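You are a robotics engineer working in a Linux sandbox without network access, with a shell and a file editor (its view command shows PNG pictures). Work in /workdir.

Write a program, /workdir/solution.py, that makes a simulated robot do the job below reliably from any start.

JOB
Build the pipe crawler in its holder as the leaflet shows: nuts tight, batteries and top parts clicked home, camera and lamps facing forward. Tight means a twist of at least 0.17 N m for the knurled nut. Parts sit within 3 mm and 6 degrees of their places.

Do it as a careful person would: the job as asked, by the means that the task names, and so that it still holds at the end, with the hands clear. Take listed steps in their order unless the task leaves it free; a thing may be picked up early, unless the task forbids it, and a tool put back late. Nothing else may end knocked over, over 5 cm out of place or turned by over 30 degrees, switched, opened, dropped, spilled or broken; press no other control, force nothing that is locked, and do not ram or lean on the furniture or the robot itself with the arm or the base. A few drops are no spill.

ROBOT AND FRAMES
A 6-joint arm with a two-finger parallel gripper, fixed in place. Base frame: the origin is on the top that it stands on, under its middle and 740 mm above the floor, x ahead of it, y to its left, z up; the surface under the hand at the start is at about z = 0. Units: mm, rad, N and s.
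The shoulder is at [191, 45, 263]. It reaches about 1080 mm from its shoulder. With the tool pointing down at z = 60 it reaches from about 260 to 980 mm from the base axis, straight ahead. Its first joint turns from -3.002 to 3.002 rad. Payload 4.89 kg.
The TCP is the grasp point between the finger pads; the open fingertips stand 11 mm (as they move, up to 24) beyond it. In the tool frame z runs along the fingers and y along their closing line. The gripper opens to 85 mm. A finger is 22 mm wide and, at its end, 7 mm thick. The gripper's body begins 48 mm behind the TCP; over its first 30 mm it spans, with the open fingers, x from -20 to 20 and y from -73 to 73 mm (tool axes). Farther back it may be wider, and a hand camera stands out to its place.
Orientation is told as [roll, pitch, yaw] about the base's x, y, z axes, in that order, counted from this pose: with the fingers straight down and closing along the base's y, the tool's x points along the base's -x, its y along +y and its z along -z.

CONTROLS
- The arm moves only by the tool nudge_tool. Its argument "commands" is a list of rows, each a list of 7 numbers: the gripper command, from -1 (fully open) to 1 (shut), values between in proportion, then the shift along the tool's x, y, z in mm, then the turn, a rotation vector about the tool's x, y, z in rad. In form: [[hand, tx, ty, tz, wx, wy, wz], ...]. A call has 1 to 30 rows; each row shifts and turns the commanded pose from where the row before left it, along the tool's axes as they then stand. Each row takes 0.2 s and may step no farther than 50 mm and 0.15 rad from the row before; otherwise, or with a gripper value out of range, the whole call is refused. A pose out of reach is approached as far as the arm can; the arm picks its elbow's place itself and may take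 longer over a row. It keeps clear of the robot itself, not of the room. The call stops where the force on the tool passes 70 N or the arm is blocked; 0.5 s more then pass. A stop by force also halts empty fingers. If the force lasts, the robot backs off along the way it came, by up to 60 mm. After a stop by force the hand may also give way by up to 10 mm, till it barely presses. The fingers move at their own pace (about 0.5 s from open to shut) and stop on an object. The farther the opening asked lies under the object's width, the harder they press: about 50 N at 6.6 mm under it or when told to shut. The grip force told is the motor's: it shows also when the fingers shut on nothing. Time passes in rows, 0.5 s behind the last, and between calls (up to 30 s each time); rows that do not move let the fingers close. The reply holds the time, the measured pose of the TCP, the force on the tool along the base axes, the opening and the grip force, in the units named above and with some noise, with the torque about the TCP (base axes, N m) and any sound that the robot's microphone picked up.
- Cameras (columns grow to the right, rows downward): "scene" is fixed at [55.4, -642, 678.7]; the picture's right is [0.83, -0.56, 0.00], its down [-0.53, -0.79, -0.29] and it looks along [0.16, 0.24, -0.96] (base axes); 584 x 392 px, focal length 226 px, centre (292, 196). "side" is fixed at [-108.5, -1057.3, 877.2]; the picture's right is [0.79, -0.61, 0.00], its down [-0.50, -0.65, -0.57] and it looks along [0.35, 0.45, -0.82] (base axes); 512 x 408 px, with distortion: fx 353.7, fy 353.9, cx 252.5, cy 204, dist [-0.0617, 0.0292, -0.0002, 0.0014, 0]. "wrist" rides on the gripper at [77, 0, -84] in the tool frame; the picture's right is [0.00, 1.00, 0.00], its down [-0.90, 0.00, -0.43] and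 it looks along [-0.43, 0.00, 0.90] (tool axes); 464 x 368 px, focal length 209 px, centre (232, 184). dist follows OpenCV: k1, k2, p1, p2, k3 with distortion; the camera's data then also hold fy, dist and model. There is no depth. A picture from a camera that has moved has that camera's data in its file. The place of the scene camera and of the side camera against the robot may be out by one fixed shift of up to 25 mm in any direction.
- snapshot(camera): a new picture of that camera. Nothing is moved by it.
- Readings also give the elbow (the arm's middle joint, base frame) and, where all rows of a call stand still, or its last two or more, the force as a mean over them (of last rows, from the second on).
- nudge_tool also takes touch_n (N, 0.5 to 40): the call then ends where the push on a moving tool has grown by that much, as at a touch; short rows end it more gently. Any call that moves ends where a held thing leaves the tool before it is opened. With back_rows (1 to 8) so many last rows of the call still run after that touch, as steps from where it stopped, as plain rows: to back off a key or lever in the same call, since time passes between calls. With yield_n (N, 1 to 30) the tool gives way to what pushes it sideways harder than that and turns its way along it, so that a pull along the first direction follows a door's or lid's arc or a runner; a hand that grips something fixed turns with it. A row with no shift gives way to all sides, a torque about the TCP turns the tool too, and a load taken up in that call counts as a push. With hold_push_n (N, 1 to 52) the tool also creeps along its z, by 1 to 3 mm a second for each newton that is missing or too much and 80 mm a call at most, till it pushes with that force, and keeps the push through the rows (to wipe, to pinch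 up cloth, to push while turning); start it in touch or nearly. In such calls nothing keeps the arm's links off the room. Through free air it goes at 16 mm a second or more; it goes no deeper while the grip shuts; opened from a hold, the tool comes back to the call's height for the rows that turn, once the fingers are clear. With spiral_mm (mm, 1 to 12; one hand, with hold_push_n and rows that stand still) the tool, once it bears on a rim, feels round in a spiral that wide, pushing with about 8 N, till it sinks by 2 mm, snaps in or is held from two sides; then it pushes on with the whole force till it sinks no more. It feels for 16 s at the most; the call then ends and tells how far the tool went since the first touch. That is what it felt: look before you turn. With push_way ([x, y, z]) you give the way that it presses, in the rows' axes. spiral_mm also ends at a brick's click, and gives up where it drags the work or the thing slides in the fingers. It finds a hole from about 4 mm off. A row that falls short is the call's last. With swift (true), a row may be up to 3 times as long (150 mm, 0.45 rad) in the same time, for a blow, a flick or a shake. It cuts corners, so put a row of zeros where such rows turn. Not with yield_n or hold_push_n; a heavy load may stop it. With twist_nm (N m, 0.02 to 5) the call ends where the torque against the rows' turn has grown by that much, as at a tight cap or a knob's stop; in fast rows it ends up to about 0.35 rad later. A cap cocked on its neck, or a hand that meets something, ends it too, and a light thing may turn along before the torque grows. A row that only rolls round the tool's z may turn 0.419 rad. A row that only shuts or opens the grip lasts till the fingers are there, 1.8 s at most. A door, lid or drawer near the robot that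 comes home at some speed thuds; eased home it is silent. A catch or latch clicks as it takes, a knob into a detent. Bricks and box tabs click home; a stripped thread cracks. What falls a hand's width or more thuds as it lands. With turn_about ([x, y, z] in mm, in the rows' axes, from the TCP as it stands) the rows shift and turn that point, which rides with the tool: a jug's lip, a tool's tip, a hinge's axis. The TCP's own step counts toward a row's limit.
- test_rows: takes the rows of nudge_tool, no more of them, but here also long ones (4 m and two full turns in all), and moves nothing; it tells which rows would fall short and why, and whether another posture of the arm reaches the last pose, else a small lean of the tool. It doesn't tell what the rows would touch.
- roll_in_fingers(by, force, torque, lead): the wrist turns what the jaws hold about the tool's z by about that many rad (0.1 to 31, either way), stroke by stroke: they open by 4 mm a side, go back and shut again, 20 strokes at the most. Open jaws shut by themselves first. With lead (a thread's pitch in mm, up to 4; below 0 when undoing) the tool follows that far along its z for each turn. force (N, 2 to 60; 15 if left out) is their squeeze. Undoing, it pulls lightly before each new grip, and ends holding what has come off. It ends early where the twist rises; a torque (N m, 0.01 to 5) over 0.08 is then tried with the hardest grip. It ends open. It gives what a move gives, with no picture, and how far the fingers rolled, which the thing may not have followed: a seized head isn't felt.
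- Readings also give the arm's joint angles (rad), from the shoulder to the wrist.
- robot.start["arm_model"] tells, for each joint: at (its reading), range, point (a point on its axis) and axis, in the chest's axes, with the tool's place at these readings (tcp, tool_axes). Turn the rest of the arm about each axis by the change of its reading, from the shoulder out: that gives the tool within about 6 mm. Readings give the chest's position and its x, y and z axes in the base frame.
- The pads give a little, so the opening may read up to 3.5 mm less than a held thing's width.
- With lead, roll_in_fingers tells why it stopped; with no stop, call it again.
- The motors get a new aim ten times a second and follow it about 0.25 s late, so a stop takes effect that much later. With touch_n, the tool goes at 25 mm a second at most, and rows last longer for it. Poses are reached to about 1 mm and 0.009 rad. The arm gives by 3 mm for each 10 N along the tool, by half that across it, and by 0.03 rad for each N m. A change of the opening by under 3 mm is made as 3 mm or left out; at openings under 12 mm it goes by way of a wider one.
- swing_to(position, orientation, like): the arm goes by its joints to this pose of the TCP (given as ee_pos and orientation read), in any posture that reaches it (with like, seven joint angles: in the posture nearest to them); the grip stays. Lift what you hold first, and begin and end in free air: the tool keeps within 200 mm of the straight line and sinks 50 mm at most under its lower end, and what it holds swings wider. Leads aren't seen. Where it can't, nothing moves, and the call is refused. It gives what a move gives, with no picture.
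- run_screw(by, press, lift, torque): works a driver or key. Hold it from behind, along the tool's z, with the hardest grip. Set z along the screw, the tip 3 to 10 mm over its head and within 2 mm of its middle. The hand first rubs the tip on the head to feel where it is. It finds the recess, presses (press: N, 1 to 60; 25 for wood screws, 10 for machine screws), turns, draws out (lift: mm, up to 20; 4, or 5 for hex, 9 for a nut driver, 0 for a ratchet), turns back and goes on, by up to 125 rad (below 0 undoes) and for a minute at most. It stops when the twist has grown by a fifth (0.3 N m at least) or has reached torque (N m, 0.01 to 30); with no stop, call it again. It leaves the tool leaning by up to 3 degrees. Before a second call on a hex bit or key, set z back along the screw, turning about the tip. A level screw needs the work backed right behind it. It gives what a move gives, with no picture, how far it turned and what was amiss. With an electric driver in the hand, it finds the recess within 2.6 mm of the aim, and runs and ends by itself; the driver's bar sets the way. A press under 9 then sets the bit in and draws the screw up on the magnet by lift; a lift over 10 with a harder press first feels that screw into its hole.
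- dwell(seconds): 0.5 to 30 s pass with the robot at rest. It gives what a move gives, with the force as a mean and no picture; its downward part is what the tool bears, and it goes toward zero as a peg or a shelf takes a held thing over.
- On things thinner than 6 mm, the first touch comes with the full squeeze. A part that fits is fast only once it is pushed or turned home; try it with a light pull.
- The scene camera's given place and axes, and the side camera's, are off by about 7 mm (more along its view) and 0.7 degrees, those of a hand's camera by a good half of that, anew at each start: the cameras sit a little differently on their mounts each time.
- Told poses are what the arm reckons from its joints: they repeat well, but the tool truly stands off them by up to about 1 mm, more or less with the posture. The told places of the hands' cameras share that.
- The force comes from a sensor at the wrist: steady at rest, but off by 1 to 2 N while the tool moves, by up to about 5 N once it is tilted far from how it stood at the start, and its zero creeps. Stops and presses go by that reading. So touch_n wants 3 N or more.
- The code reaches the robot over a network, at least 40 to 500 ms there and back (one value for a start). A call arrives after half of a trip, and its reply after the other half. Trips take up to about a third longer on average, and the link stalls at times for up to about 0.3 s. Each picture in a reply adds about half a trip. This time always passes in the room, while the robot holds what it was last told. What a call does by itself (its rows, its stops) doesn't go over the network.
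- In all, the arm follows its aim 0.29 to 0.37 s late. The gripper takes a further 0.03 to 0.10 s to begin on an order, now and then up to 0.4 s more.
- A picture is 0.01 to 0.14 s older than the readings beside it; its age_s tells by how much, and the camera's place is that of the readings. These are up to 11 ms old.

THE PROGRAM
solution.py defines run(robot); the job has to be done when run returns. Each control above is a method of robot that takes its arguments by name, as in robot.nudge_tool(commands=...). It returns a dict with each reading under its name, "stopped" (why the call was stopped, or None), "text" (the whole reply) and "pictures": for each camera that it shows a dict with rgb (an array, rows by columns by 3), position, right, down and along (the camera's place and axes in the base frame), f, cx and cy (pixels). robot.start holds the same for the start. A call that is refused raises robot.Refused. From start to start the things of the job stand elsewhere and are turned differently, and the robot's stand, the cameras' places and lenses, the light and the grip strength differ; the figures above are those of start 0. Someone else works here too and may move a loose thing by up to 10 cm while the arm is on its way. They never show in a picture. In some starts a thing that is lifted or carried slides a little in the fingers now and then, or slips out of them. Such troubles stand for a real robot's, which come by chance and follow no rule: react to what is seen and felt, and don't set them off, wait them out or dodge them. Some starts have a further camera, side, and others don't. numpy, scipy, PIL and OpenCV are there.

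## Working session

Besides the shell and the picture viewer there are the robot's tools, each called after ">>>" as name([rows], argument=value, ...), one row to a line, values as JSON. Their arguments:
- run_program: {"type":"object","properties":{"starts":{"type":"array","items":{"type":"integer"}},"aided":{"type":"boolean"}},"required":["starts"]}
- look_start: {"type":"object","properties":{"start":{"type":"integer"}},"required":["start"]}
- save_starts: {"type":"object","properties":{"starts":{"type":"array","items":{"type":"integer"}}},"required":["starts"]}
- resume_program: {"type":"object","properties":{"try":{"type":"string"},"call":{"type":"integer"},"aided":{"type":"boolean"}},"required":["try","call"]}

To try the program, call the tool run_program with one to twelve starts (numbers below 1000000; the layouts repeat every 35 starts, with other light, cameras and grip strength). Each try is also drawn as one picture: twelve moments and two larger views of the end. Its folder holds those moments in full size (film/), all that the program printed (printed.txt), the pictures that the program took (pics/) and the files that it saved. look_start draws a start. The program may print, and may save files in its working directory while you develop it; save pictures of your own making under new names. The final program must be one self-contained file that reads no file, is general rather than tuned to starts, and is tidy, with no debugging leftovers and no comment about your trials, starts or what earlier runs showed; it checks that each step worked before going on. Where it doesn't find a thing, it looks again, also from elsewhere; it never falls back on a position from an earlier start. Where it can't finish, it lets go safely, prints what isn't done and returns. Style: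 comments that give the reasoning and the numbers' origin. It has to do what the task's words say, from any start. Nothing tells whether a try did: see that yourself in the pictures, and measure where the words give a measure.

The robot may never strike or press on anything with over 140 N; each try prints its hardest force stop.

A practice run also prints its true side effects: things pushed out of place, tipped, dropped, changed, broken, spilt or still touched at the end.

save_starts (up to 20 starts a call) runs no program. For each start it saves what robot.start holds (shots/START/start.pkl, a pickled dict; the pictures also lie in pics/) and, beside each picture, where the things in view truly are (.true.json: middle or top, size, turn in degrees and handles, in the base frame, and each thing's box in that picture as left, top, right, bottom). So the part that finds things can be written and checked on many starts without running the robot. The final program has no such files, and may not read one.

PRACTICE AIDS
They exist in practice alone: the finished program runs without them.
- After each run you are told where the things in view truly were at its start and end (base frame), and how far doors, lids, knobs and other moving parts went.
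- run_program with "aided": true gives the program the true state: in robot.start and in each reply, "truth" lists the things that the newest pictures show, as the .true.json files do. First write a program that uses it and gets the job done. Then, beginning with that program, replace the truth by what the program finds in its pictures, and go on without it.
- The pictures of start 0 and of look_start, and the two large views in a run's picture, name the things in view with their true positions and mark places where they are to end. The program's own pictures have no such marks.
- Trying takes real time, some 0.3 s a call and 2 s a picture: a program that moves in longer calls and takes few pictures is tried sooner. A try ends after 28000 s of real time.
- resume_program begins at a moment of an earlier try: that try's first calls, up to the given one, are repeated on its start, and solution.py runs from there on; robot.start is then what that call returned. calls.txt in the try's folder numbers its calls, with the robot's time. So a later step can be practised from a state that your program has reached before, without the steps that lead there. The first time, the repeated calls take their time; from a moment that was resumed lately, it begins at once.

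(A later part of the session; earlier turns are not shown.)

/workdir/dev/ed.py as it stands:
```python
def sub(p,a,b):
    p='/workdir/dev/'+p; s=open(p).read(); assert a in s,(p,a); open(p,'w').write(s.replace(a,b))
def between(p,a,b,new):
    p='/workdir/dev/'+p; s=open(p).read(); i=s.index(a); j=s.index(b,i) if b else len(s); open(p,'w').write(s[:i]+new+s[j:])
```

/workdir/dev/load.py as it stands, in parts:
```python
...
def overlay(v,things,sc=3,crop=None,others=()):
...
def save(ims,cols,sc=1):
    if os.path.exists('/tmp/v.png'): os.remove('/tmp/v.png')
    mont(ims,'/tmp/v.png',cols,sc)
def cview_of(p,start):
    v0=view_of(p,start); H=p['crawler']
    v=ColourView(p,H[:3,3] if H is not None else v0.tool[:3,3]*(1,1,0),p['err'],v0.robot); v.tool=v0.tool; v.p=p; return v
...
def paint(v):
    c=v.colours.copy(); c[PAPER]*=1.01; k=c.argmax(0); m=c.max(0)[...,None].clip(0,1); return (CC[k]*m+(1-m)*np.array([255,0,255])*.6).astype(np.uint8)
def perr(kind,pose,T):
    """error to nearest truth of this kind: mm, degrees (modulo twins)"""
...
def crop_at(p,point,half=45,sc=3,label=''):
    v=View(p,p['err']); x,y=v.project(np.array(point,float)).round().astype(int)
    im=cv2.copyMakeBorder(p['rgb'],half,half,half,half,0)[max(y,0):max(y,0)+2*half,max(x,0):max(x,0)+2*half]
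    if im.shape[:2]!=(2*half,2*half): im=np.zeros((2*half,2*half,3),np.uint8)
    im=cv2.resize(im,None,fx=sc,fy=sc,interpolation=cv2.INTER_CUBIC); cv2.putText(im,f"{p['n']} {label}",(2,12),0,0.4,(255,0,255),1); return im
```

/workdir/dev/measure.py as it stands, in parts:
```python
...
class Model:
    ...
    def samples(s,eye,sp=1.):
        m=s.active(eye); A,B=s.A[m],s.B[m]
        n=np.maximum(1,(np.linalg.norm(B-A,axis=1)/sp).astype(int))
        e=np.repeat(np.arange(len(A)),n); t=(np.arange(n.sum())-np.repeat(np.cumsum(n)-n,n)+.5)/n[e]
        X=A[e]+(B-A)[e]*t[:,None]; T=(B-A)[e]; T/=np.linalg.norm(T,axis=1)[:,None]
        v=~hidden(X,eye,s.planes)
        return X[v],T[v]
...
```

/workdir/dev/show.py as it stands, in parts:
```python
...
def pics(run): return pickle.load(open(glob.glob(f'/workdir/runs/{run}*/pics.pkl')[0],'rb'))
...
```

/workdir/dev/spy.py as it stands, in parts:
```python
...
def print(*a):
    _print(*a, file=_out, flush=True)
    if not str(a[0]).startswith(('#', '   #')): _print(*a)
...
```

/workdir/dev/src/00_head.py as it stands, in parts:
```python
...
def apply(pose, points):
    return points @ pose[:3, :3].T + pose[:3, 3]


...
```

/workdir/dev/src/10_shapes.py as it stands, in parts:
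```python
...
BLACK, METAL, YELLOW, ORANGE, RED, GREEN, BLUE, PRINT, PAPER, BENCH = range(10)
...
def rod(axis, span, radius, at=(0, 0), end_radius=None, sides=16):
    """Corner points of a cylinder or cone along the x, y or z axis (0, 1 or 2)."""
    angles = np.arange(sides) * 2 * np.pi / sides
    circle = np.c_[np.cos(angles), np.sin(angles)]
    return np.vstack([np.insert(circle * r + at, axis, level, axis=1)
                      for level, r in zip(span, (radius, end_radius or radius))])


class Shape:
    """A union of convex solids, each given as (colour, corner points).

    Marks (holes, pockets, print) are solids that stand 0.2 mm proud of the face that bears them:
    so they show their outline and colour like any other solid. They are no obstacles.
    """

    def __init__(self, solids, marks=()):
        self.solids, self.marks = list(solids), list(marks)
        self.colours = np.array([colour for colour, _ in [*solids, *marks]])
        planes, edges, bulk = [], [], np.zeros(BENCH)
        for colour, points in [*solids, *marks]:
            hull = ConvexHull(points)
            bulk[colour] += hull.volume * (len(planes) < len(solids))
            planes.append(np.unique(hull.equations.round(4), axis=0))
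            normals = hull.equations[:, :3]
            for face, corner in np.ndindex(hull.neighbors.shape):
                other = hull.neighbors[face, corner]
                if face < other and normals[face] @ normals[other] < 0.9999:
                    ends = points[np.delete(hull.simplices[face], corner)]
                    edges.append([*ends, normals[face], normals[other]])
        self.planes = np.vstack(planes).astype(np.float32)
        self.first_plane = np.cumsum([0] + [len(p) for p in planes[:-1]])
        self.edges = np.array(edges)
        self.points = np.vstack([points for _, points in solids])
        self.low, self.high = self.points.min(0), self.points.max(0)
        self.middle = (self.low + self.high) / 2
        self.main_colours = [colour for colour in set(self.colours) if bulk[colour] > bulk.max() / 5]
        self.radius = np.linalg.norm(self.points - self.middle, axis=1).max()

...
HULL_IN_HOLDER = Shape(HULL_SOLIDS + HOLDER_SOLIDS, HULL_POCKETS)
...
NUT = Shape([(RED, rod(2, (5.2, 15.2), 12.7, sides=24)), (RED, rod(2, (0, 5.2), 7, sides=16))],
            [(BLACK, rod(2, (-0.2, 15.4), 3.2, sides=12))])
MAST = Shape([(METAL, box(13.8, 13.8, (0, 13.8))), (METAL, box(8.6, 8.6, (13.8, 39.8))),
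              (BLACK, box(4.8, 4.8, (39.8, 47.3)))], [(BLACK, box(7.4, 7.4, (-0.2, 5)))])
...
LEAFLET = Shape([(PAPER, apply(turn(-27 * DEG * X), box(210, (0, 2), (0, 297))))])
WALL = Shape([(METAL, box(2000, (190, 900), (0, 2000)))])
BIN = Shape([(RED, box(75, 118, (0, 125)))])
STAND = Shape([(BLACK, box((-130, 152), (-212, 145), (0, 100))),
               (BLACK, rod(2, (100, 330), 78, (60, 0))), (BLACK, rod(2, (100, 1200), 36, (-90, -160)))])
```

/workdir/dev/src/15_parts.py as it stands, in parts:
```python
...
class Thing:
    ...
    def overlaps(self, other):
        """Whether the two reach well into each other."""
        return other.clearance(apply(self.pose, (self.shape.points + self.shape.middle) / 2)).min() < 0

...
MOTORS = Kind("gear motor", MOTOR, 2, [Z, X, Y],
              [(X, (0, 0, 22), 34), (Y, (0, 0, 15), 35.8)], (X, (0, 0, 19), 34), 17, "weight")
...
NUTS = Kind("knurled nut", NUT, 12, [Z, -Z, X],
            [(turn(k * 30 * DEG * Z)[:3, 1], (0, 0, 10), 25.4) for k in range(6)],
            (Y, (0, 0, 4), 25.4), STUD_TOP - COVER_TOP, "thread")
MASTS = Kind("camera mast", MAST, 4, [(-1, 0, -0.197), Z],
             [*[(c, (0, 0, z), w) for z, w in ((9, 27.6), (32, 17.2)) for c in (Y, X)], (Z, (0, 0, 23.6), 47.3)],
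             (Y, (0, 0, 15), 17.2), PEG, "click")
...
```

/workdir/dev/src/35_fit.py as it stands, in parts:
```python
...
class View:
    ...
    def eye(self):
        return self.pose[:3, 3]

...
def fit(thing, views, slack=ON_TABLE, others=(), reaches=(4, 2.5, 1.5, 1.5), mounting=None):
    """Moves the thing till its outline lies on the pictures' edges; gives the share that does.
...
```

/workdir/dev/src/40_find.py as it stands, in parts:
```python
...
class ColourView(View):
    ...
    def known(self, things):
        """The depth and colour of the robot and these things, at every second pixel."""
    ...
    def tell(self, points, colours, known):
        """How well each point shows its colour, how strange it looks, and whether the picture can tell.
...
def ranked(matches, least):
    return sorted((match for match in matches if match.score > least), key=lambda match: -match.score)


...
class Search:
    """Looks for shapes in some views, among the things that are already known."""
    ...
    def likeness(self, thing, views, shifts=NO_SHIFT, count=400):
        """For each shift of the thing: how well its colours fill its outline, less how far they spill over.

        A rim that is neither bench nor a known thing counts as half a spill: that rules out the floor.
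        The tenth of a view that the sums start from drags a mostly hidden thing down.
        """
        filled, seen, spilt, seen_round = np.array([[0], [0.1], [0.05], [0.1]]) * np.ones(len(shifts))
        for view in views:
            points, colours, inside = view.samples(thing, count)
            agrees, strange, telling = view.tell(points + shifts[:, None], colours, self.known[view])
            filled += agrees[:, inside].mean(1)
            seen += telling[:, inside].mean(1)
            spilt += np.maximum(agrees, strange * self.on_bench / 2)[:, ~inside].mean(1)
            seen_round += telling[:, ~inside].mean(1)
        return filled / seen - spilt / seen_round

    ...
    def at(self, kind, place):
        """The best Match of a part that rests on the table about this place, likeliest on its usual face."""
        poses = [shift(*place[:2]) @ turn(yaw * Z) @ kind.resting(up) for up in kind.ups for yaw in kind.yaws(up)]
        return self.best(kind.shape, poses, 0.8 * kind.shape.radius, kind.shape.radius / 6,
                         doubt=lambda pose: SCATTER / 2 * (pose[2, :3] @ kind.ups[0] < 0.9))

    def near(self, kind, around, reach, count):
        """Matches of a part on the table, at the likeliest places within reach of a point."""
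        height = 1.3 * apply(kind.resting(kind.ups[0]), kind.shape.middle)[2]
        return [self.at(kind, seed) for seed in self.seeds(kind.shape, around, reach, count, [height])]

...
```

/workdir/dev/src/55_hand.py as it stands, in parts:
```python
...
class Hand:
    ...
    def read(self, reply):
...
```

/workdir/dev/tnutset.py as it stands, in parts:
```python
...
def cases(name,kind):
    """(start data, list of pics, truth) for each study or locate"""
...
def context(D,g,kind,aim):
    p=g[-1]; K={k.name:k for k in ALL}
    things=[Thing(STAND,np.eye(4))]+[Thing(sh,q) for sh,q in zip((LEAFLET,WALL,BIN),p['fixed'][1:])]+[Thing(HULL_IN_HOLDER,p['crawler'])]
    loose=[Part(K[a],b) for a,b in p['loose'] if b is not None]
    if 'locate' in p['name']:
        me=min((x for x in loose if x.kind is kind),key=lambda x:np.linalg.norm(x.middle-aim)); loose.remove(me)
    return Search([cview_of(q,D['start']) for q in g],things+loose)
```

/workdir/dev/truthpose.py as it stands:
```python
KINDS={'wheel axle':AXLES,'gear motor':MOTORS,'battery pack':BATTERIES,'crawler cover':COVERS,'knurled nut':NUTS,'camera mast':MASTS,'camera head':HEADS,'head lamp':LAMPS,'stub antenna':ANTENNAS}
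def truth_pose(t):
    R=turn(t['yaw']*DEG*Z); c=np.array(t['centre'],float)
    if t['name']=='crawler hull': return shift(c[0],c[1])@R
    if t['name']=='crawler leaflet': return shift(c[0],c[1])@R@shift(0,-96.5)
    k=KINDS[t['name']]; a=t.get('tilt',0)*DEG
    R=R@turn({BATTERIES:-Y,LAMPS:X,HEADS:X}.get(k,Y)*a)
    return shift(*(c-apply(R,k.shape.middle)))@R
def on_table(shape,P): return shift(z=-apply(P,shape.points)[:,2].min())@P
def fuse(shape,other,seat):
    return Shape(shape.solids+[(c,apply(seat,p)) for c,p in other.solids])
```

```bash
cd /workdir/runs; grep -h "mast" 019_start22*/log.txt | cut -c1-220; grep -h RESULT 019*/log.txt | cut -c1-150 | grep -v "ready" 
```

```text
#34 t=71 name_parts 8 axle 0.72 axle 0.70 motor 0.71 pack 0.78 pack 0.77 cover 0.81 nut 0.76 nut 0.69 mast 0.62 head 0.77 antenna 0.76 lamp 0.75 lamp 0.68 cpu 39
#319 t=995 locate camera mast [0.56, 0.56] True at [ 803. -368.   12.] up [-0.98 -0.   -0.19] 
#340 t=1046 study camera mast [ 771. -416.   15.] [0.0, 0.5, 0.55, 0.35, 0.12] at [ 780. -412.   12.] up [-0.98 -0.   -0.19] cpu 18
#347 t=1082 study camera mast [ 583. -259.   15.] [0.25, 0.22, 0.52, 0.44, 0.37] at [ 605. -252.   66.] up [0.67 0.29 0.69] cpu 17
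#347 t=1082 find camera mast at [ 605. -252.   66.] up [0.67 0.29 0.69] [ 605. -252.   66.] cpu 38
#349 t=1104 locate camera mast [0.49, 0.48] True at [ 597. -255.   66.] up [0.67 0.29 0.69] 
#364 t=1145 study camera mast [ 778. -415.   15.] [0.34, 0.58, 0.56, 0.33, 0.13] at [ 780. -411.   12.] up [-0.98 -0.   -0.19] cpu 20
#364 t=1145 find camera mast at [ 780. -411.   12.] up [-0.98 -0.   -0.19] [ 780. -411.   12.] cpu 23
#366 t=1171 locate camera mast [0.52, 0.51] True at [ 780. -411.   12.] up [-0.98 -0.   -0.18] 
#377 t=1204 locate camera mast [0.66, 0.66] True at [ 648. -421.   12.] up [-0.98  0.   -0.19] 
#388 t=1235 locate camera mast [0.49, 0.47] True at [ 740. -371.   24.] up [0. 0. 1.] 
#388 t=1235 RESULT ready camera mast 2 at [ 740. -371.   24.] up [0. 0. 1.]
verdict xy/z/tilt/yaw hull z 52.0 axle 125.4/-5.0/0/5 axle 135.1/-5.0/0/27 motor 228.1/-26.5/0/24 pack 124.7/-33.6/90/69 pack 137.1/-33.6/90/69 cover 255.5/-43.4/0/179 nut 341.3/-71.6/0/0 nut 223.9/-71.6/0/0 mast 211.9/-
#35 t=87 name_parts 7 axle 0.59 axle 0.72 motor 0.70 pack 0.78 pack 0.70 cover 0.77 (err [-4.5 -0.1 -0.8] 179deg tilt 179/0 z 18 !!) nut 0.72 nut 0.64 mast 0.54 head 0.67 (err [-3.6  0.7  0.3] 1deg tilt 90/90 z 16 !!) an
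#358 t=1040 locate camera mast [0.62, 0.62] True at [ 627. -209.   12.] up [-0.98  0.   -0.19] 
#378 t=1088 study camera mast [ 645. -146.   72.] [0.44, 0.58, 0.57, 0.45, 0.35] at [ 631. -145.   12.] up [-0.98 -0.   -0.19] cpu 14
#378 t=1088 find camera mast at [ 631. -145.   12.] up [-0.98 -0.   -0.19] [ 631. -145.   12.] cpu 16
#380 t=1104 locate camera mast [0.55, 0.55] True at [ 631. -145.   12.] up [-0.98 -0.   -0.19] 
#401 t=1157 study camera mast [ 700. -338.   15.] [0.35, 0.57, 0.57, 0.41, 0.27] at [ 694. -340.   12.] up [-0.98  0.   -0.19] cpu 16
#401 t=1157 find camera mast at [ 694. -340.   12.] up [-0.98  0.   -0.19] [ 694. -340.   12.] cpu 19
#403 t=1178 locate camera mast [0.59, 0.59] True at [ 694. -340.   12.] up [-0.98  0.   -0.19] 
#414 t=1208 locate camera mast [0.72, 0.57] True at [ 686. -250.   12.] up [-0.98 -0.   -0.2 ] 
#429 t=1246 study camera mast [ 690. -251.   15.] [0.54, 0.62, 0.64, 0.42, 0.2] at [ 687. -251.   12.] up [-0.98 -0.   -0.2 ] cpu 18
#429 t=1246 find camera mast at [ 687. -251.   12.] up [-0.98 -0.   -0.2 ] [ 687. -251.   12.] cpu 20
#431 t=1269 locate camera mast [0.7, 0.69] True at [ 687. -250.   12.] up [-0.98 -0.   -0.2 ] 
#446 t=1308 study camera mast [ 689. -250.   15.] [0.49, 0.62, 0.63, 0.42, 0.21] at [ 681. -246.   12.] up [-0.98 -0.   -0.19] cpu 20
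#446 t=1308 find camera mast at [ 681. -246.   12.] up [-0.98 -0.   -0.19] [ 681. -246.   12.] cpu 23
#448 t=1333 locate camera mast [0.71, 0.71] True at [ 682. -246.   12.] up [-0.98 -0.   -0.19] 
#459 t=1362 locate camera mast [0.69, 0.67] True at [ 561. -155.   24.] up [-0.  0.  1.] 
#459 t=1362 RESULT ready camera mast 4 at [ 561. -155.   24.] up [-0.  0.  1.]
verdict xy/z/tilt/yaw hull z 52.0 axle 175.6/-5.0/0/4 axle 333.6/-5.0/0/4 motor 185.4/-26.5/0/29 pack 169.0/-33.6/90/54 pack 183.6/-33.6/90/54 cover 338.5/-43.4/0/27 nut 267.4/-71.6/0/0 nut 191.4/-71.6/0/0 mast 129.5/-83
#34 t=61 name_parts 8 axle 0.73 axle 0.68 motor 0.70 pack 0.77 pack 0.76 cover 0.82 nut 0.76 nut 0.72 mast 0.61 head 0.74 antenna 0.79 lamp 0.72 lamp 0.64 cpu 39
#371 t=933 locate camera mast [0.53, 0.52] True err [-0.7 -0.8 -0.3] 1deg tilt 101/101 z 12 
#392 t=979 study camera mast [ 772. -200.   15.] [0.45, 0.59, 0.59, 0.42, 0.13] err [ 0.8 -0.6 -0.4] 158deg tilt 101/101 z 12 cpu 16
#392 t=979 find camera mast err [ 0.8 -0.6 -0.4] 158deg tilt 101/101 z 12 [ 767. -198.   12.] cpu 19
#394 t=999 locate camera mast [0.67, 0.55] True err [ 0.2 -0.2 -0.4] 158deg tilt 101/101 z 12 
#415 t=1049 study camera mast [ 376. -144.   15.] [0.21, 0.64, 0.64, 0.53, 0.13] err [ 1.3 -0.4 -0.2] 89deg tilt 101/101 z 12 cpu 20
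#415 t=1049 find camera mast err [ 1.3 -0.4 -0.2] 89deg tilt 101/101 z 12 [ 370. -145.   12.] cpu 23
#417 t=1073 locate camera mast [0.54, 0.54] True err [ 0.5 -0.  -0.3] 90deg tilt 101/101 z 12 
#428 t=1100 locate camera mast [0.69, 0.69] True err [-0.1 -1.1 -0.4] 90deg tilt 101/101 z 12 
#439 t=1128 locate camera mast [0.63, 0.59] True err [-0.2 -0.5 -0.4] 1deg tilt 0/0 z 24 
#439 t=1128 RESULT ready camera mast 2 err [-0.2 -0.5 -0.4] 1deg tilt 0/0 z 24
verdict xy/z/tilt/yaw hull z 56.0 axle 139.4/-5.0/0/88 axle 185.9/-5.0/0/88 motor 136.8/-26.5/0/25 pack 159.9/-33.6/90/14 pack 114.6/-33.6/90/14 cover 223.4/-43.4/0/162 nut 315.2/-71.6/0/0 nut 196.4/-71.6/0/0 mast 395.3/
#34 t=77 name_parts 7 axle 0.72 axle 0.66 motor 0.57 (err [ 1.5  3.6 -0.7] 2deg tilt 0/0 z 19 !!) pack 0.56 pack 0.53 cover 0.84 nut 0.78 nut 0.73 mast 0.64 (err [-3.2  1.4 -0.3] 1deg tilt 101/101 z 12 !!) head 0.71 ante
#315 t=953 locate camera mast [0.64, 0.64] True at [839.  62.  12.] up [-0.98 -0.01 -0.19] 
#335 t=1004 study camera mast [916.  18.  15.] [0.39, 0.65, 0.6, 0.39, 0.14] at [922.  13.  12.] up [-0.98  0.   -0.19] cpu 16
#335 t=1004 find camera mast at [922.  13.  12.] up [-0.98  0.   -0.19] [922.  13.  12.] cpu 17
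#337 t=1024 locate camera mast [0.57, 0.56] True at [922.  13.  12.] up [-0.98 -0.   -0.2 ] 
#358 t=1075 study camera mast [740.  81.  72.] [0.4, 0.63, 0.63, 0.47, 0.21] at [737.  85.  12.] up [-0.98 -0.01 -0.19] cpu 16
#358 t=1075 find camera mast at [737.  85.  12.] up [-0.98 -0.01 -0.19] [737.  85.  12.] cpu 19
#360 t=1094 locate camera mast [0.62, 0.63] True at [738.  85.  12.] up [-0.98 -0.01 -0.19] 
#371 t=1122 locate camera mast [0.65, 0.53] True at [760.  15.  12.] up [-0.98  0.   -0.2 ] 
#382 t=1152 locate camera mast [0.57, 0.56] True at [831.  78.  24.] up [0. 0. 1.] 
#382 t=1152 RESULT ready camera mast 2 at [831.  78.  24.] up [0. 0. 1.]
verdict xy/z/tilt/yaw hull z 52.0 axle 112.2/-5.0/0/76 axle 188.8/-5.0/0/76 motor 249.6/-26.5/0/36 pack 280.0/-33.6/90/52 pack 333.3/-33.6/90/52 cover 316.0/-43.4/0/17 nut 380.1/-71.6/0/0 nut 266.1/-71.6/0/0 mast 291.3/-
#32 t=66 name_parts 7 axle 0.75 axle 0.68 motor 0.00 (None) pack 0.59 pack 0.53 cover 0.74 nut 0.60 nut 0.59 mast 0.59 head 0.69 antenna 0.64 lamp 0.67 lamp 0.60 cpu 35
#47 t=128 name_parts 7 axle 0.00 axle 0.00 motor 0.65 pack 0.00 pack 0.00 cover 0.00 nut 0.00 nut 0.00 mast 0.00 head 0.00 antenna 0.00 lamp 0.00 lamp 0.00 cpu 4
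#358 t=980 locate camera mast [0.76, 0.76] True err [-0.1 -2.3 -0.4] 0deg tilt 101/101 z 12 
#378 t=1026 study camera mast [ 554. -371.   15.] [0.28, 0.32, 0.4, 0.26, 0.28] err [ 71.5  73.7 -11.7] 81deg tilt 168/101 z 12 !! cpu 16
#384 t=1057 study camera mast [ 585. -229.   15.] [0.16, 0.18, 0.15, 0.09] err [105.9 244.1  -0.4] 36deg tilt 101/101 z 12 !! cpu 19
#391 t=1091 study camera mast [ 515. -206.   44.] [0.33, 0.27, 0.53, 0.42, 0.34] err [ 57.2 198.7  82.9] 71deg tilt 46/101 z 12 !! cpu 14
#391 t=1091 find camera mast err [ 57.2 198.7  82.9] 71deg tilt 46/101 z 12 !! [ 541. -249.   95.] cpu 51
#393 t=1110 locate camera mast [0.52, 0.3] True err [ 51.  194.1  82.9] 70deg tilt 46/101 z 12 !! 
#408 t=1150 study camera mast [ 552. -375.   15.] [0.33, 0.32, 0.39, 0.29, 0.13] err [69.3 76.1 11.6] 102deg tilt 0/101 z 12 !! cpu 18
#414 t=1180 study camera mast [ 503. -260.   15.] [0.17, 0.17, 0.52, 0.46, 0.34] err [ 37.9 196.3  43.7] 69deg tilt 46/101 z 12 !! cpu 15
#420 t=1207 study camera mast [ 515. -206.   44.] [0.31, 0.31, 0.53, 0.53, 0.38] err [ 51.8 215.1  91.9] 149deg tilt 70/101 z 12 !! cpu 14
#420 t=1207 find camera mast err [ 51.8 215.1  91.9] 149deg tilt 70/101 z 12 !! [ 536. -233.  104.] cpu 51
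#422 t=1226 locate camera mast [0.0, 0.26] True err [ 52.9 214.9  91.9] 152deg tilt 70/101 z 12 !! 
#436 t=1260 study camera mast [ 552. -378.   15.] [0.33, 0.33, 0.38, 0.32, 0.17] err [70.6 75.6 11.6] 102deg tilt 0/101 z 12 !! cpu 20
#443 t=1296 study camera mast [ 533. -286.   15.] [0.21, 0.44, 0.38, 0.33] err [ 81.7 167.7  91.8] 57deg tilt 74/101 z 12 !! cpu 18
#450 t=1329 study camera mast [ 515. -206.   44.] [0.31, 0.27, 0.5, 0.34, 0.37] err [ 69.4 196.1  99.9] 142deg tilt 116/101 z 12 !! cpu 19
#456 t=1359 study camera mast [ 601. -290.   44.] [0.4, 0.4, 0.43, 0.42, 0.57] err [ 24.8 194.1 -19.3] 61deg tilt 107/101 z 12 !! cpu 20
#456 t=1359 find camera mast err [ 24.8 194.1 -19.3] 61deg tilt 107/101 z 12 !! [ 509. -254.   -7.] cpu 80
#458 t=1389 locate camera mast [0.0, 0.0] False err [ 24.8 194.1 -19.3] 61deg tilt 107/101 z 12 !! 
#469 t=1419 study camera mast [ 555. -376.   15.] [0.0, 0.32, 0.38, 0.12, 0.18] err [68.6 75.1 11.6] 106deg tilt 0/101 z 12 !! cpu 22
#475 t=1455 study camera mast [ 486. -453.   15.] [0.0, 0.0, 0.43, 0.18] err [ 3.2 -0.6 21.8] 88deg tilt 43/101 z 12 !! cpu 22
#481 t=1490 study camera mast [ 515. -206.   44.] [0.29, 0.31, 0.49, 0.34, 0.37] err [ 59.3 182.2  47.6] 143deg tilt 76/101 z 12 !! cpu 19
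#488 t=1525 study camera mast [ 601. -290.   44.] [0.39, 0.39, 0.42, 0.63, 0.51] err [ 24.1 195.8 -21.8] 61deg tilt 98/101 z 12 !! cpu 15
#488 t=1525 find camera mast err [ 24.1 195.8 -21.8] 61deg tilt 98/101 z 12 !! [ 508. -252.  -10.] cpu 83
#488 t=1525 RESULT NO MOVE camera mast err [ 24.1 195.8 -21.8] 61deg tilt 98/101 z 12 !!
verdict xy/z/tilt/yaw hull z 52.0 axle 135.6/-5.0/0/84 axle 193.9/-5.0/0/84 motor 320.7/-26.5/0/64 pack 96.1/-33.6/90/75 pack 154.9/-33.6/90/75 cover 257.9/-43.4/0/167 nut 226.5/-71.6/0/0 nut 113.0/-71.6/0/0 mast 356.7/-
#32 t=59 name_parts 7 axle 0.60 axle 0.00 (None) motor 0.64 pack 0.76 pack 0.74 cover 0.79 nut 0.71 nut 0.64 mast 0.62 head 0.72 antenna 0.72 lamp 0.71 lamp 0.63 cpu 36
#47 t=119 name_parts 7 axle 0.00 axle 0.64 motor 0.00 pack 0.00 pack 0.00 cover 0.00 nut 0.00 nut 0.00 mast 0.00 head 0.00 antenna 0.00 lamp 0.00 lamp 0.00 
#336 t=925 locate camera mast [0.53, 0.43] True err [-1.2 -2.4 -0.2] 1deg tilt 101/101 z 12 
#357 t=971 study camera mast [ 627. -561.   15.] [0.22, 0.47, 0.52, 0.45, 0.11] err [-1.1 -0.7 -0.3] 0deg tilt 0/0 z 24 cpu 18
#364 t=1003 study camera mast [ 623. -557.   72.] [0.42, 0.42, 0.39, 0.14] err [-1.6 -0.8 -0.4] 1deg tilt 0/0 z 24 cpu 18
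#370 t=1032 study camera mast [ 516. -206.   44.] [0.28, 0.35, 0.49, 0.44, 0.55] err [-111.7  307.3   14.9] 60deg tilt 47/0 z 24 !! cpu 19
#370 t=1032 find camera mast err [-111.7  307.3   14.9] 60deg tilt 47/0 z 24 !! [ 517. -254.   39.] cpu 58
#372 t=1058 locate camera mast [0.0, 0.14] False err [-111.7  307.3   14.9] 60deg tilt 47/0 z 24 !! 
#382 t=1081 study camera mast [ 529. -288.   15.] [0.26, 0.22, 0.51, 0.48, 0.44] err [-82.7 294.   53.5] 74deg tilt 62/0 z 24 !! cpu 14
#389 t=1110 study camera mast [ 552. -272.   72.] [0.33, 0.3, 0.48, 0.37, 0.44] err [-83.7 300.6  63.5] 60deg tilt 43/0 z 24 !! cpu 18
#396 t=1142 study camera mast [ 516. -206.   44.] [0.32, 0.32, 0.45, 0.52, 0.33] err [-90.  279.1 -34.8] 96deg tilt 93/0 z 24 !! cpu 19
#402 t=1172 study camera mast [ 600. -291.   44.] [0.38, 0.35, 0.71, 0.69, 0.39] err [-116.8  306.2  -27. ] 96deg tilt 92/0 z 24 !! cpu 21
#402 t=1172 find camera mast err [-116.8  306.2  -27. ] 96deg tilt 92/0 z 24 !! [ 512. -255.   -3.] cpu 74
#402 t=1172 NO PICK camera mast
#402 t=1172 RESULT NO MOVE camera mast err [-116.8  306.2  -27. ] 96deg tilt 92/0 z 24 !!
verdict xy/z/tilt/yaw hull z 52.0 axle 197.5/-5.0/0/65 axle 299.9/-5.0/0/65 motor 236.4/-26.5/0/47 pack 103.8/-33.6/90/11 pack 136.4/-33.6/90/11 cover 240.4/-43.4/0/179 nut 95.2/-71.6/0/0 nut 145.9/-71.6/0/0 mast 351.1/-
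#525 t=1594 RESULT NO MOVE knurled nut err [-1.8 -1.8 -4.4] -90deg tilt 0/90 z 12 !!
#640 t=1850 RESULT impasse the wheel axle is nowhere to be seen
#488 t=1525 RESULT NO MOVE camera mast err [ 24.1 195.8 -21.8] 61deg tilt 98/101 z 12 !!
#402 t=1172 RESULT NO MOVE camera mast err [-116.8  306.2  -27. ] 96deg tilt 92/0 z 24 !!
```

```bash
cd /workdir/dev; cat > tmast3.py <<'EOF'
from tnutset import *
ims=[]
for st,D,g,t,aim in cases('mast',MASTS):
    if t is None: continue
    p=g[0]; v=cview_of(p,D['start'])
    a=crop_at(p,t['centre'],45,2,f"{st} {len(g)}")
    q=dict(p); q['rgb']=paint(v); b=crop_at(q,t['centre'],45,2)
    ims.append(np.hstack([a,b]))
print(len(ims)); save(ims[:24],4)
EOF
python3 tmast3.py
```

```text
12
```

View /tmp/v.png

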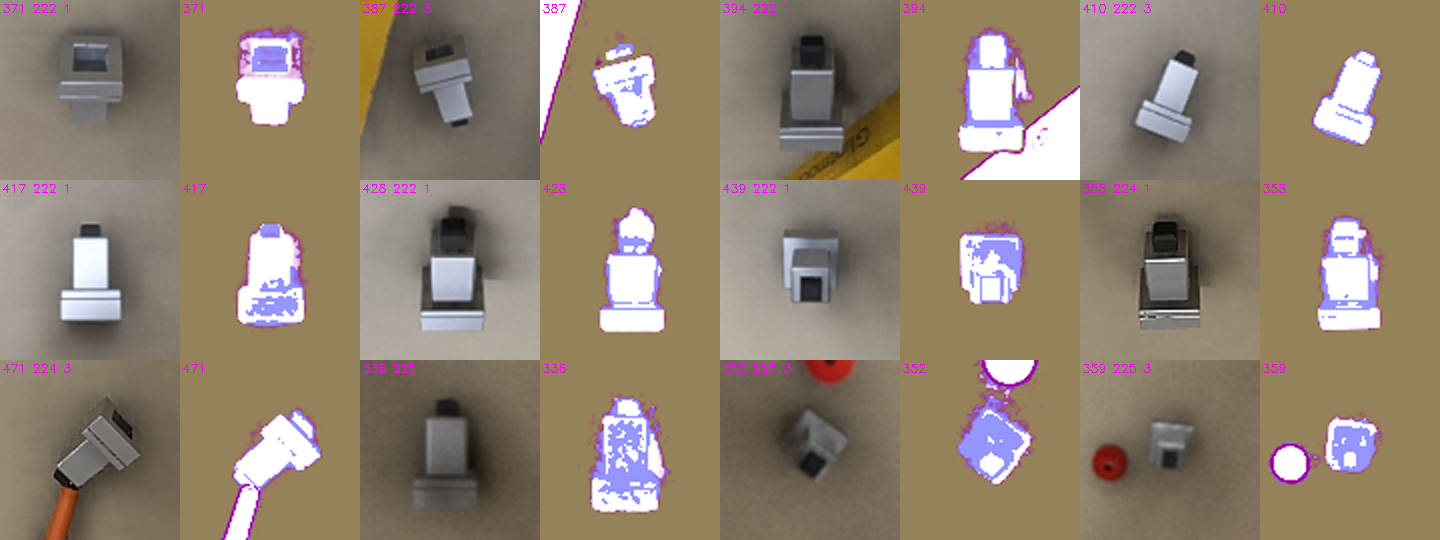

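```bash
cd /workdir/dev; cat > tmast4.py <<'EOF'
from tnutset import *
ims=[]
for st,D,g,t,aim in cases('mast',MASTS):
    if t is None: continue
    S=context(D,g,MASTS,aim); m=S.at(MASTS,t['centre']); 
    if m.pose is None: print(st,g[0]['n'],'none'); continue
    th=Thing(MAST,m.pose); out=[]
    for v in S.views:
        pts,col,ins=v.samples(th,1600); a,s,tl=v.tell(pts[None],col,S.known[v]); a,s,tl=a[0],s[0],tl[0]
        out.append(f"fill M {a[ins&(col==METAL)].mean():.2f} K {a[ins&(col==BLACK)].mean() if (ins&(col==BLACK)).any() else -1:.2f} tell {tl[ins].mean():.2f} spill {a[~ins].mean():.2f} str {s[~ins].mean():.2f}")
    sh=fit(Thing(MAST,m.pose),S.views,others=S.others,reaches=(1.5,))
    print(st,g[0]['n'],f"{m.score:.2f} share {sh:.2f} like {S.likeness(th,S.views,count=1600)[0]:.2f}",perr(MASTS,m.pose,[t])[0].round(1),out[0])
    ims.append(overlay(S.views[0],[th],4,(260,260)))
save(ims,6)
EOF
python3 tmast4.py
```

```text
222 371 0.52 share 0.59 like 0.49 1.1 fill M 0.87 K 0.19 tell 1.00 spill 0.16 str 0.00
222 387 0.60 share 0.77 like 0.51 1.1 fill M 0.78 K 0.56 tell 1.00 spill 0.23 str 0.03
222 394 0.55 share 0.49 like 0.58 1.4 fill M 0.88 K 0.63 tell 1.00 spill 0.15 str 0.04
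222 410 0.64 share 0.73 like 0.59 1.4 fill M 0.97 K 0.65 tell 1.00 spill 0.17 str 0.01
222 417 0.54 share 0.77 like 0.43 0.7 fill M 1.00 K 0.15 tell 1.00 spill 0.40 str 0.14
222 428 0.69 share 0.87 like 0.62 1.2 fill M 0.86 K 0.96 tell 1.00 spill 0.15 str 0.02
222 439 0.61 share 0.79 like 0.54 0.6 fill M 0.94 K 0.73 tell 1.00 spill 0.25 str 0.01
224 358 0.76 share 0.87 like 0.70 2.3 fill M 0.92 K 0.98 tell 1.00 spill 0.11 str 0.02
224 471 none
225 336 0.53 share 0.63 like 0.49 2.7 fill M 1.00 K 0.85 tell 1.00 spill 0.39 str 0.15
225 352 0.47 share 0.56 like 0.46 1.4 fill M 0.98 K 0.75 tell 1.00 spill 0.38 str 0.04
225 359 0.42 share 0.58 like 0.37 1.8 fill M 0.99 K 0.70 tell 1.00 spill 0.49 str 0.02
```

View /tmp/v.png

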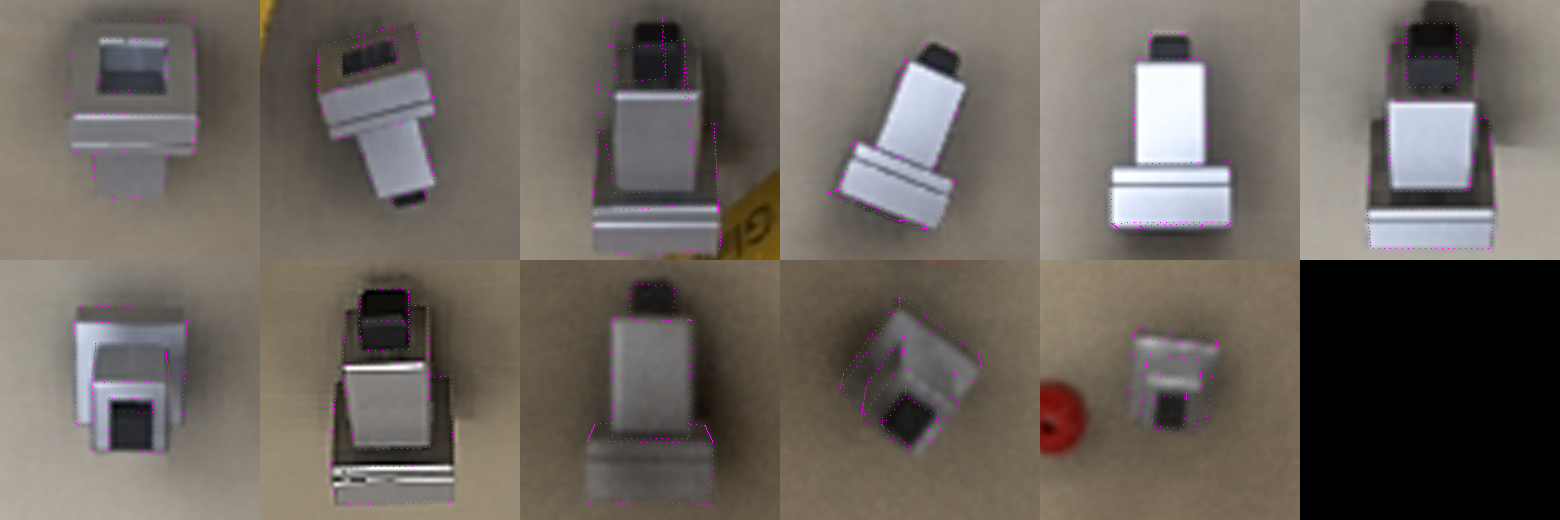

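```bash
cd /workdir/dev; cp -r src src_019; ./py <<'EOF'
from ed import *
sub('src/10_shapes.py','''    so they show their outline and colour like any other solid. They are no obstacles.
    """

    def __init__(self, solids, marks=()):
''','''    so they show their outline and colour like any other solid. They are no obstacles.
    Solids whose numbers are given as faint stand against their own colour; no edge is expected of them.
    """

    def __init__(self, solids, marks=(), faint=()):
''')
sub('src/10_shapes.py','''        for colour, points in [*solids, *marks]:
            hull = ConvexHull(points)
            bulk[colour] += hull.volume * (len(planes) < len(solids))
''','''        for number, (colour, points) in enumerate([*solids, *marks]):
            hull = ConvexHull(points)
            bulk[colour] += hull.volume * (number < len(solids))
''')
sub('src/10_shapes.py','''if face < other and normals[face] @ normals[other] < 0.9999:''','''if face < other and normals[face] @ normals[other] < 0.9999 and number not in faint:''')
sub('src/10_shapes.py','''        self.low, self.high =''','''        self.core = np.vstack([(points + points.mean(0)) / 2 for _, points in solids])
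        self.low, self.high =''')
sub('src/10_shapes.py','''[(BLACK, rod(2, (-0.2, 15.4), 3.2, sides=12))])''','''[(BLACK, rod(2, (-0.2, 15.4), 3.2, sides=12))], faint=[1])''')
sub('src/15_parts.py','''apply(self.pose, (self.shape.points + self.shape.middle) / 2)).min() < 0''','''apply(self.pose, self.shape.core)).min() < 0''')
EOF
cat > tmast5.py <<'EOF'
from tnutset import *
ims=[]
for name,kind in (('mast',MASTS),('motor',MOTORS)):
  for st,D,g,t,aim in cases(name,kind):
    if t is None: continue
    out=[]
    for mode in range(4):
        S=context(D,g,kind,aim)
        for v in S.views:
            if mode==1: v.colours[METAL]*=1-cv2.dilate(v.colours[BENCH],np.ones((3,3)))
            if mode==2: v.colours[METAL]=np.minimum(v.colours[METAL],1-cv2.dilate(v.colours[BENCH],np.ones((3,3))))
            if mode==3: v.colours[METAL]=np.minimum(v.colours[METAL],v.strange)
        m=S.at(kind,t['centre'])
        out.append('none' if m.pose is None else f"{m.score:.2f} ({perr(kind,m.pose,[t])[0]:.1f})")
    print(name,st,g[0]['n'],len(g),*out)
EOF
python3 tmast5.py
```

```text
mast 222 371 1 0.52 (1.1) 0.54 (1.1) 0.54 (1.1) 0.49 (1.1)
mast 222 387 3 0.60 (1.1) 0.68 (1.1) 0.67 (1.1) 0.66 (1.1)
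mast 222 394 1 0.55 (1.4) 0.55 (1.4) 0.55 (1.4) 0.64 (0.5)
mast 222 410 3 0.64 (1.4) 0.67 (1.4) 0.67 (1.4) 0.63 (1.4)
mast 222 417 1 0.54 (0.7) 0.65 (0.7) 0.64 (0.7) 0.68 (0.7)
mast 222 428 1 0.69 (1.2) 0.69 (1.2) 0.69 (1.2) 0.63 (1.2)
mast 222 439 1 0.61 (0.6) 0.67 (0.5) 0.67 (0.5) 0.66 (0.5)
mast 224 358 1 0.76 (2.3) 0.74 (2.3) 0.74 (2.3) 0.61 (1.7)
mast 224 471 3 none none none none
mast 225 336 1 0.53 (2.7) 0.51 (1.6) 0.51 (1.6) 0.64 (2.7)
mast 225 352 3 0.47 (1.4) 0.62 (1.4) 0.61 (1.4) 0.61 (1.4)
mast 225 359 3 0.42 (1.8) 0.62 (1.8) 0.61 (1.8) 0.61 (1.8)
motor 222 175 1 0.65 (1.8) 0.59 (1.8) 0.60 (1.8) 0.57 (1.8)
motor 222 191 3 0.74 (0.7) 0.71 (0.7) 0.72 (0.7) 0.70 (0.7)
motor 222 197 1 0.67 (0.8) 0.63 (0.8) 0.64 (0.8) 0.62 (0.8)
motor 222 213 3 0.75 (0.6) 0.76 (0.6) 0.76 (0.6) 0.74 (0.6)
motor 222 219 1 0.47 (0.2) 0.46 (0.2) 0.46 (0.2) 0.46 (0.2)
motor 222 230 1 0.74 (0.9) 0.74 (0.9) 0.75 (0.9) 0.73 (0.9)
motor 224 167 1 0.62 (1.5) 0.59 (1.5) 0.59 (1.5) 0.56 (1.5)
motor 224 177 3 0.75 (1.3) 0.70 (1.3) 0.71 (1.3) 0.66 (1.3)
motor 224 184 1 0.60 (1.8) 0.55 (1.8) 0.55 (1.8) 0.52 (1.8)
motor 224 200 3 0.51 (3.2) 0.56 (3.2) 0.56 (3.2) 0.56 (3.2)
motor 224 207 1 0.52 (4.4) 0.54 (4.4) 0.54 (4.4) 0.54 (4.4)
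motor 224 218 1 0.75 (0.8) 0.76 (0.8) 0.76 (0.8) 0.74 (0.8)
motor 224 229 1 0.73 (1.5) 0.68 (1.5) 0.69 (1.5) 0.65 (1.5)
motor 225 165 1 0.65 (2.3) 0.61 (2.3) 0.61 (2.3) 0.59 (2.3)
motor 225 181 3 0.65 (1.7) 0.66 (1.7) 0.66 (1.7) 0.64 (1.7)
motor 225 188 1 0.68 (2.0) 0.66 (2.0) 0.66 (2.0) 0.64 (2.0)
motor 225 204 3 0.69 (1.4) 0.66 (1.4) 0.66 (1.4) 0.62 (1.5)
motor 225 211 1 0.70 (2.2) 0.68 (2.2) 0.69 (2.2) 0.65 (2.2)
```

```bash
cd /workdir/dev; ./py <<'EOF'
from ed import *
sub('src/40_find.py','''        A rim that is neither bench nor a known thing counts as half a spill: that rules out the floor.
''','''        A rim that is neither bench nor a known thing counts as half a spill: that rules out the floor.
        Metal is so near the bench in tone that its blur passes for metal; that is no spill.
''')
sub('src/40_find.py','''            spilt += np.maximum(agrees, strange * self.on_bench / 2)[:, ~inside].mean(1)
''','''            spills = agrees * np.where(colours == METAL, strange, 1)
            spilt += np.maximum(spills, strange * self.on_bench / 2)[:, ~inside].mean(1)
''')
EOF
ls -la ../runs/*/pics.pkl | awk '{print $5,$9}' | wc -l
cat > tsurvey.py <<'EOF'
# offline survey: scores of true and best false offers; argv: src dir, part of the runs
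import sys,glob
from load import *
if sys.argv[1]!='src':
    for f in sorted(glob.glob(f'/workdir/dev/{sys.argv[1]}/*.py')): exec(compile(open(f).read(),f,'exec'))
    exec(open('/workdir/dev/truthpose.py').read())
    import load; load.__dict__.update({k:v for k,v in globals().items() if k[0].isupper()})
kinds=[MASTS,MOTORS,NUTS]
for f in sorted(glob.glob('/workdir/runs/01[3-9]*/pics.pkl')):
    try: D=pickle.load(open(f,'rb'))
    except Exception: continue
    ps=D['pics']; k0=max((i for i,p in enumerate(ps) if 'calibrate' in p['name']),default=None)
    if k0 is None: continue
    g=[p for p in ps[k0+1:k0+9] if p['name']=='']
    if len(g)<5: continue
    T=[t for p in g for t in p['truth'] or []]
    if not T: continue
    p=g[0]; things=[Thing(STAND,np.eye(4))]+[Thing(sh,q) for sh,q in zip((LEAFLET,WALL,BIN),p['fixed'][1:])]+[Thing(HULL_IN_HOLDER,p['crawler'])]
    S=Search([cview_of(q,D['start']) for q in g],things); line=[]
    for kind in kinds:
        ms=ranked(S.near(kind,p['crawler'][:3,3],650,4+(kind is NUTS)),0); good=[];bad=[]
        for m in ms:
            e=perr(kind,m.pose,T); (good if e[0]<8 else bad).append(f"{m.score:.2f}"+('!'+f"{e[1]:.0f}")*bool(e[0]<8 and e[1]>20 and kind is not MASTS))
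        line.append(f"{kind.name.split()[-1]} {' '.join(good)} / {' '.join(bad[:1])}")
    print(f.split('/')[3],' | '.join(line),flush=True)
EOF
(OMP_NUM_THREADS=1 python3 tsurvey.py src > /tmp/s_new.txt 2>&1 &  OMP_NUM_THREADS=1 python3 tsurvey.py src_019 > /tmp/s_old.txt 2>&1; wait); paste -d'\n' /tmp/s_old.txt /tmp/s_new.txt
```

```text
37
013_start101 mast 0.63 / 0.34 | motor 0.64 / 0.40 | nut 0.70 0.70 / 
013_start101 mast 0.72 / 0.48 | motor 0.65 / 0.43 | nut 0.69 0.69 / 
013_start103 mast 0.48 / 0.42 | motor 0.64 / 0.35 | nut 0.70 0.69 / 
013_start103 mast 0.53 / 0.44 | motor 0.65 / 0.35 | nut 0.70 0.68 / 
013_start104 mast 0.62 / 0.35 | motor 0.77 / 0.36 | nut 0.82 0.78 / 
013_start104 mast 0.71 / 0.47 | motor 0.79 / 0.38 | nut 0.83 0.79 / 
013_start105 mast 0.60 / 0.35 | motor 0.65 / 0.37 | nut 0.75 0.71 / 0.46
013_start105 mast 0.66 / 0.44 | motor 0.67 / 0.42 | nut 0.75 0.71 / 0.51
013_start106 mast 0.64 / 0.39 | motor 0.64 / 0.32 | nut 0.78 0.77 / 0.45
013_start106 mast 0.70 / 0.44 | motor 0.65 / 0.33 | nut 0.77 0.77 / 0.44
014_start108 mast 0.64 / 0.37 | motor 0.80 / 0.47 | nut 0.82 0.78 / 0.37
014_start108 mast 0.69 / 0.46 | motor 0.82 / 0.46 | nut 0.81 0.79 / 0.34
014_start113 mast 0.59 / 0.44 | motor 0.65 / 0.36 | nut 0.78 0.73 / 0.41
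014_start113 mast 0.67 / 0.49 | motor 0.66 / 0.37 | nut 0.77 0.74 / 0.45
015_start141 mast 0.57 / 0.33 | motor 0.58 / 0.31 | nut 0.72 0.72 / 
015_start141 mast 0.62 / 0.44 | motor 0.58 / 0.32 | nut 0.72 0.71 / 
015_start145 mast 0.61 / 0.38 | motor 0.75 / 0.34 | nut 0.82 0.78 / 
015_start145 mast 0.70 / 0.43 | motor 0.76 / 0.35 | nut 0.82 0.79 / 
015_start147 mast 0.64 / 0.30 | motor 0.73 / 0.37 | nut 0.82 0.76 / 0.39
015_start147 mast 0.71 / 0.40 | motor 0.74 / 0.38 | nut 0.82 0.76 / 0.42
015_start149 mast 0.58 / 0.40 | motor 0.69 / 0.35 | nut 0.79 0.74 / 0.36
015_start149 mast 0.64 / 0.44 | motor 0.70 / 0.35 | nut 0.80 0.74 / 0.38
015_start150 mast 0.58 / 0.41 | motor 0.71 / 0.33 | nut 0.74 0.74 / 
015_start150 mast 0.66 / 0.55 | motor 0.72 / 0.36 | nut 0.74 0.74 / 
015_start152 mast 0.59 / 0.37 | motor 0.65 / 0.37 | nut 0.71 0.68 / 0.37
015_start152 mast 0.64 / 0.46 | motor 0.65 / 0.37 | nut 0.71 0.68 / 0.34
015_start162 mast 0.59 / 0.39 | motor 0.77 / 0.32 | nut 0.79 0.77 / 0.25
015_start162 mast 0.69 / 0.46 | motor 0.80 / 0.35 | nut 0.79 0.78 / 0.28
015_start164 mast 0.61 / 0.36 | motor 0.63 / 0.32 | nut 0.76 0.67 / 0.28
015_start164 mast 0.67 / 0.47 | motor 0.65 / 0.35 | nut 0.75 0.68 / 0.28
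015_start172 mast 0.61 / 0.35 | motor 0.68 / 0.33 | nut 0.77 0.75 / 0.14
015_start172 mast 0.73 / 0.43 | motor 0.69 / 0.38 | nut 0.77 0.75 / 0.15
015_start173 mast 0.47 / 0.39 | motor 0.67 / 0.32 | nut 0.74 0.74 / 0.17
015_start173 mast 0.54 / 0.42 | motor 0.68 / 0.32 | nut 0.75 0.73 / 0.15
015_start174 mast 0.61 / 0.35 | motor 0.72 / 0.35 | nut 0.77 0.75 / 
015_start174 mast 0.66 / 0.44 | motor 0.74 / 0.37 | nut 0.77 0.74 / 
016_start185 mast 0.48 / 0.41 | motor 0.64 / 0.30 | nut 0.65 0.61 / 
016_start185 mast 0.55 / 0.57 | motor 0.66 / 0.32 | nut 0.65 0.61 / 
016_start187 mast 0.62 / 0.33 | motor 0.70 / 0.38 | nut 0.78 0.78 / 0.22
016_start187 mast 0.69 / 0.42 | motor 0.70 / 0.37 | nut 0.79 0.77 / 0.29
016_start191 mast 0.68 / 0.49 | motor 0.72 / 0.37 | nut 0.84 0.83 / 
016_start191 mast 0.75 / 0.60 | motor 0.73 / 0.47 | nut 0.84 0.83 / 
016_start194 mast 0.62 / 0.37 | motor 0.73 / 0.35 | nut 0.78 0.78 / 0.48
016_start194 mast 0.68 / 0.46 | motor 0.75 / 0.35 | nut 0.79 0.78 / 0.47
018_start217 mast 0.62 / 0.34 | motor 0.72 / 0.32 | nut 0.78 0.75 / 
018_start217 mast 0.70 / 0.43 | motor 0.73 / 0.35 | nut 0.79 0.75 / 
019_start220 mast 0.61 / 0.42 | motor 0.71 / 0.36 | nut 0.76 0.70 / 0.25
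019_start220 mast 0.67 / 0.57 | motor 0.72 / 0.36 | nut 0.76 0.70 / 0.20
019_start221 mast 0.54 / 0.37 | motor 0.70 / 0.30 | nut 0.73 0.63 / 0.30
019_start221 mast 0.57 / 0.48 | motor 0.69 / 0.30 | nut 0.72 0.64 / 0.29
019_start222 mast 0.61 / 0.38 | motor 0.70 / 0.36 | nut 0.75 0.72 / 0.35
019_start222 mast 0.57 / 0.45 | motor 0.70 / 0.36 | nut 0.76 0.72 / 0.41
019_start223 mast 0.64 / 0.35 | motor 0.62 / 0.37 | nut 0.78 0.74 / 0.27
019_start223 mast 0.75 / 0.40 | motor 0.65 / 0.42 | nut 0.78 0.72 / 0.27
019_start224 mast 0.61 / 0.38 | motor  / 0.45 | nut 0.60 0.58 / 0.22
019_start224 mast 0.73 / 0.48 | motor  / 0.48 | nut 0.60 0.60 / 0.23
019_start225 mast 0.62 / 0.33 | motor 0.65 / 0.40 | nut 0.71 0.71 / 
019_start225 mast 0.72 / 0.42 | motor 0.66 / 0.42 | nut 0.72 0.71 / 
```

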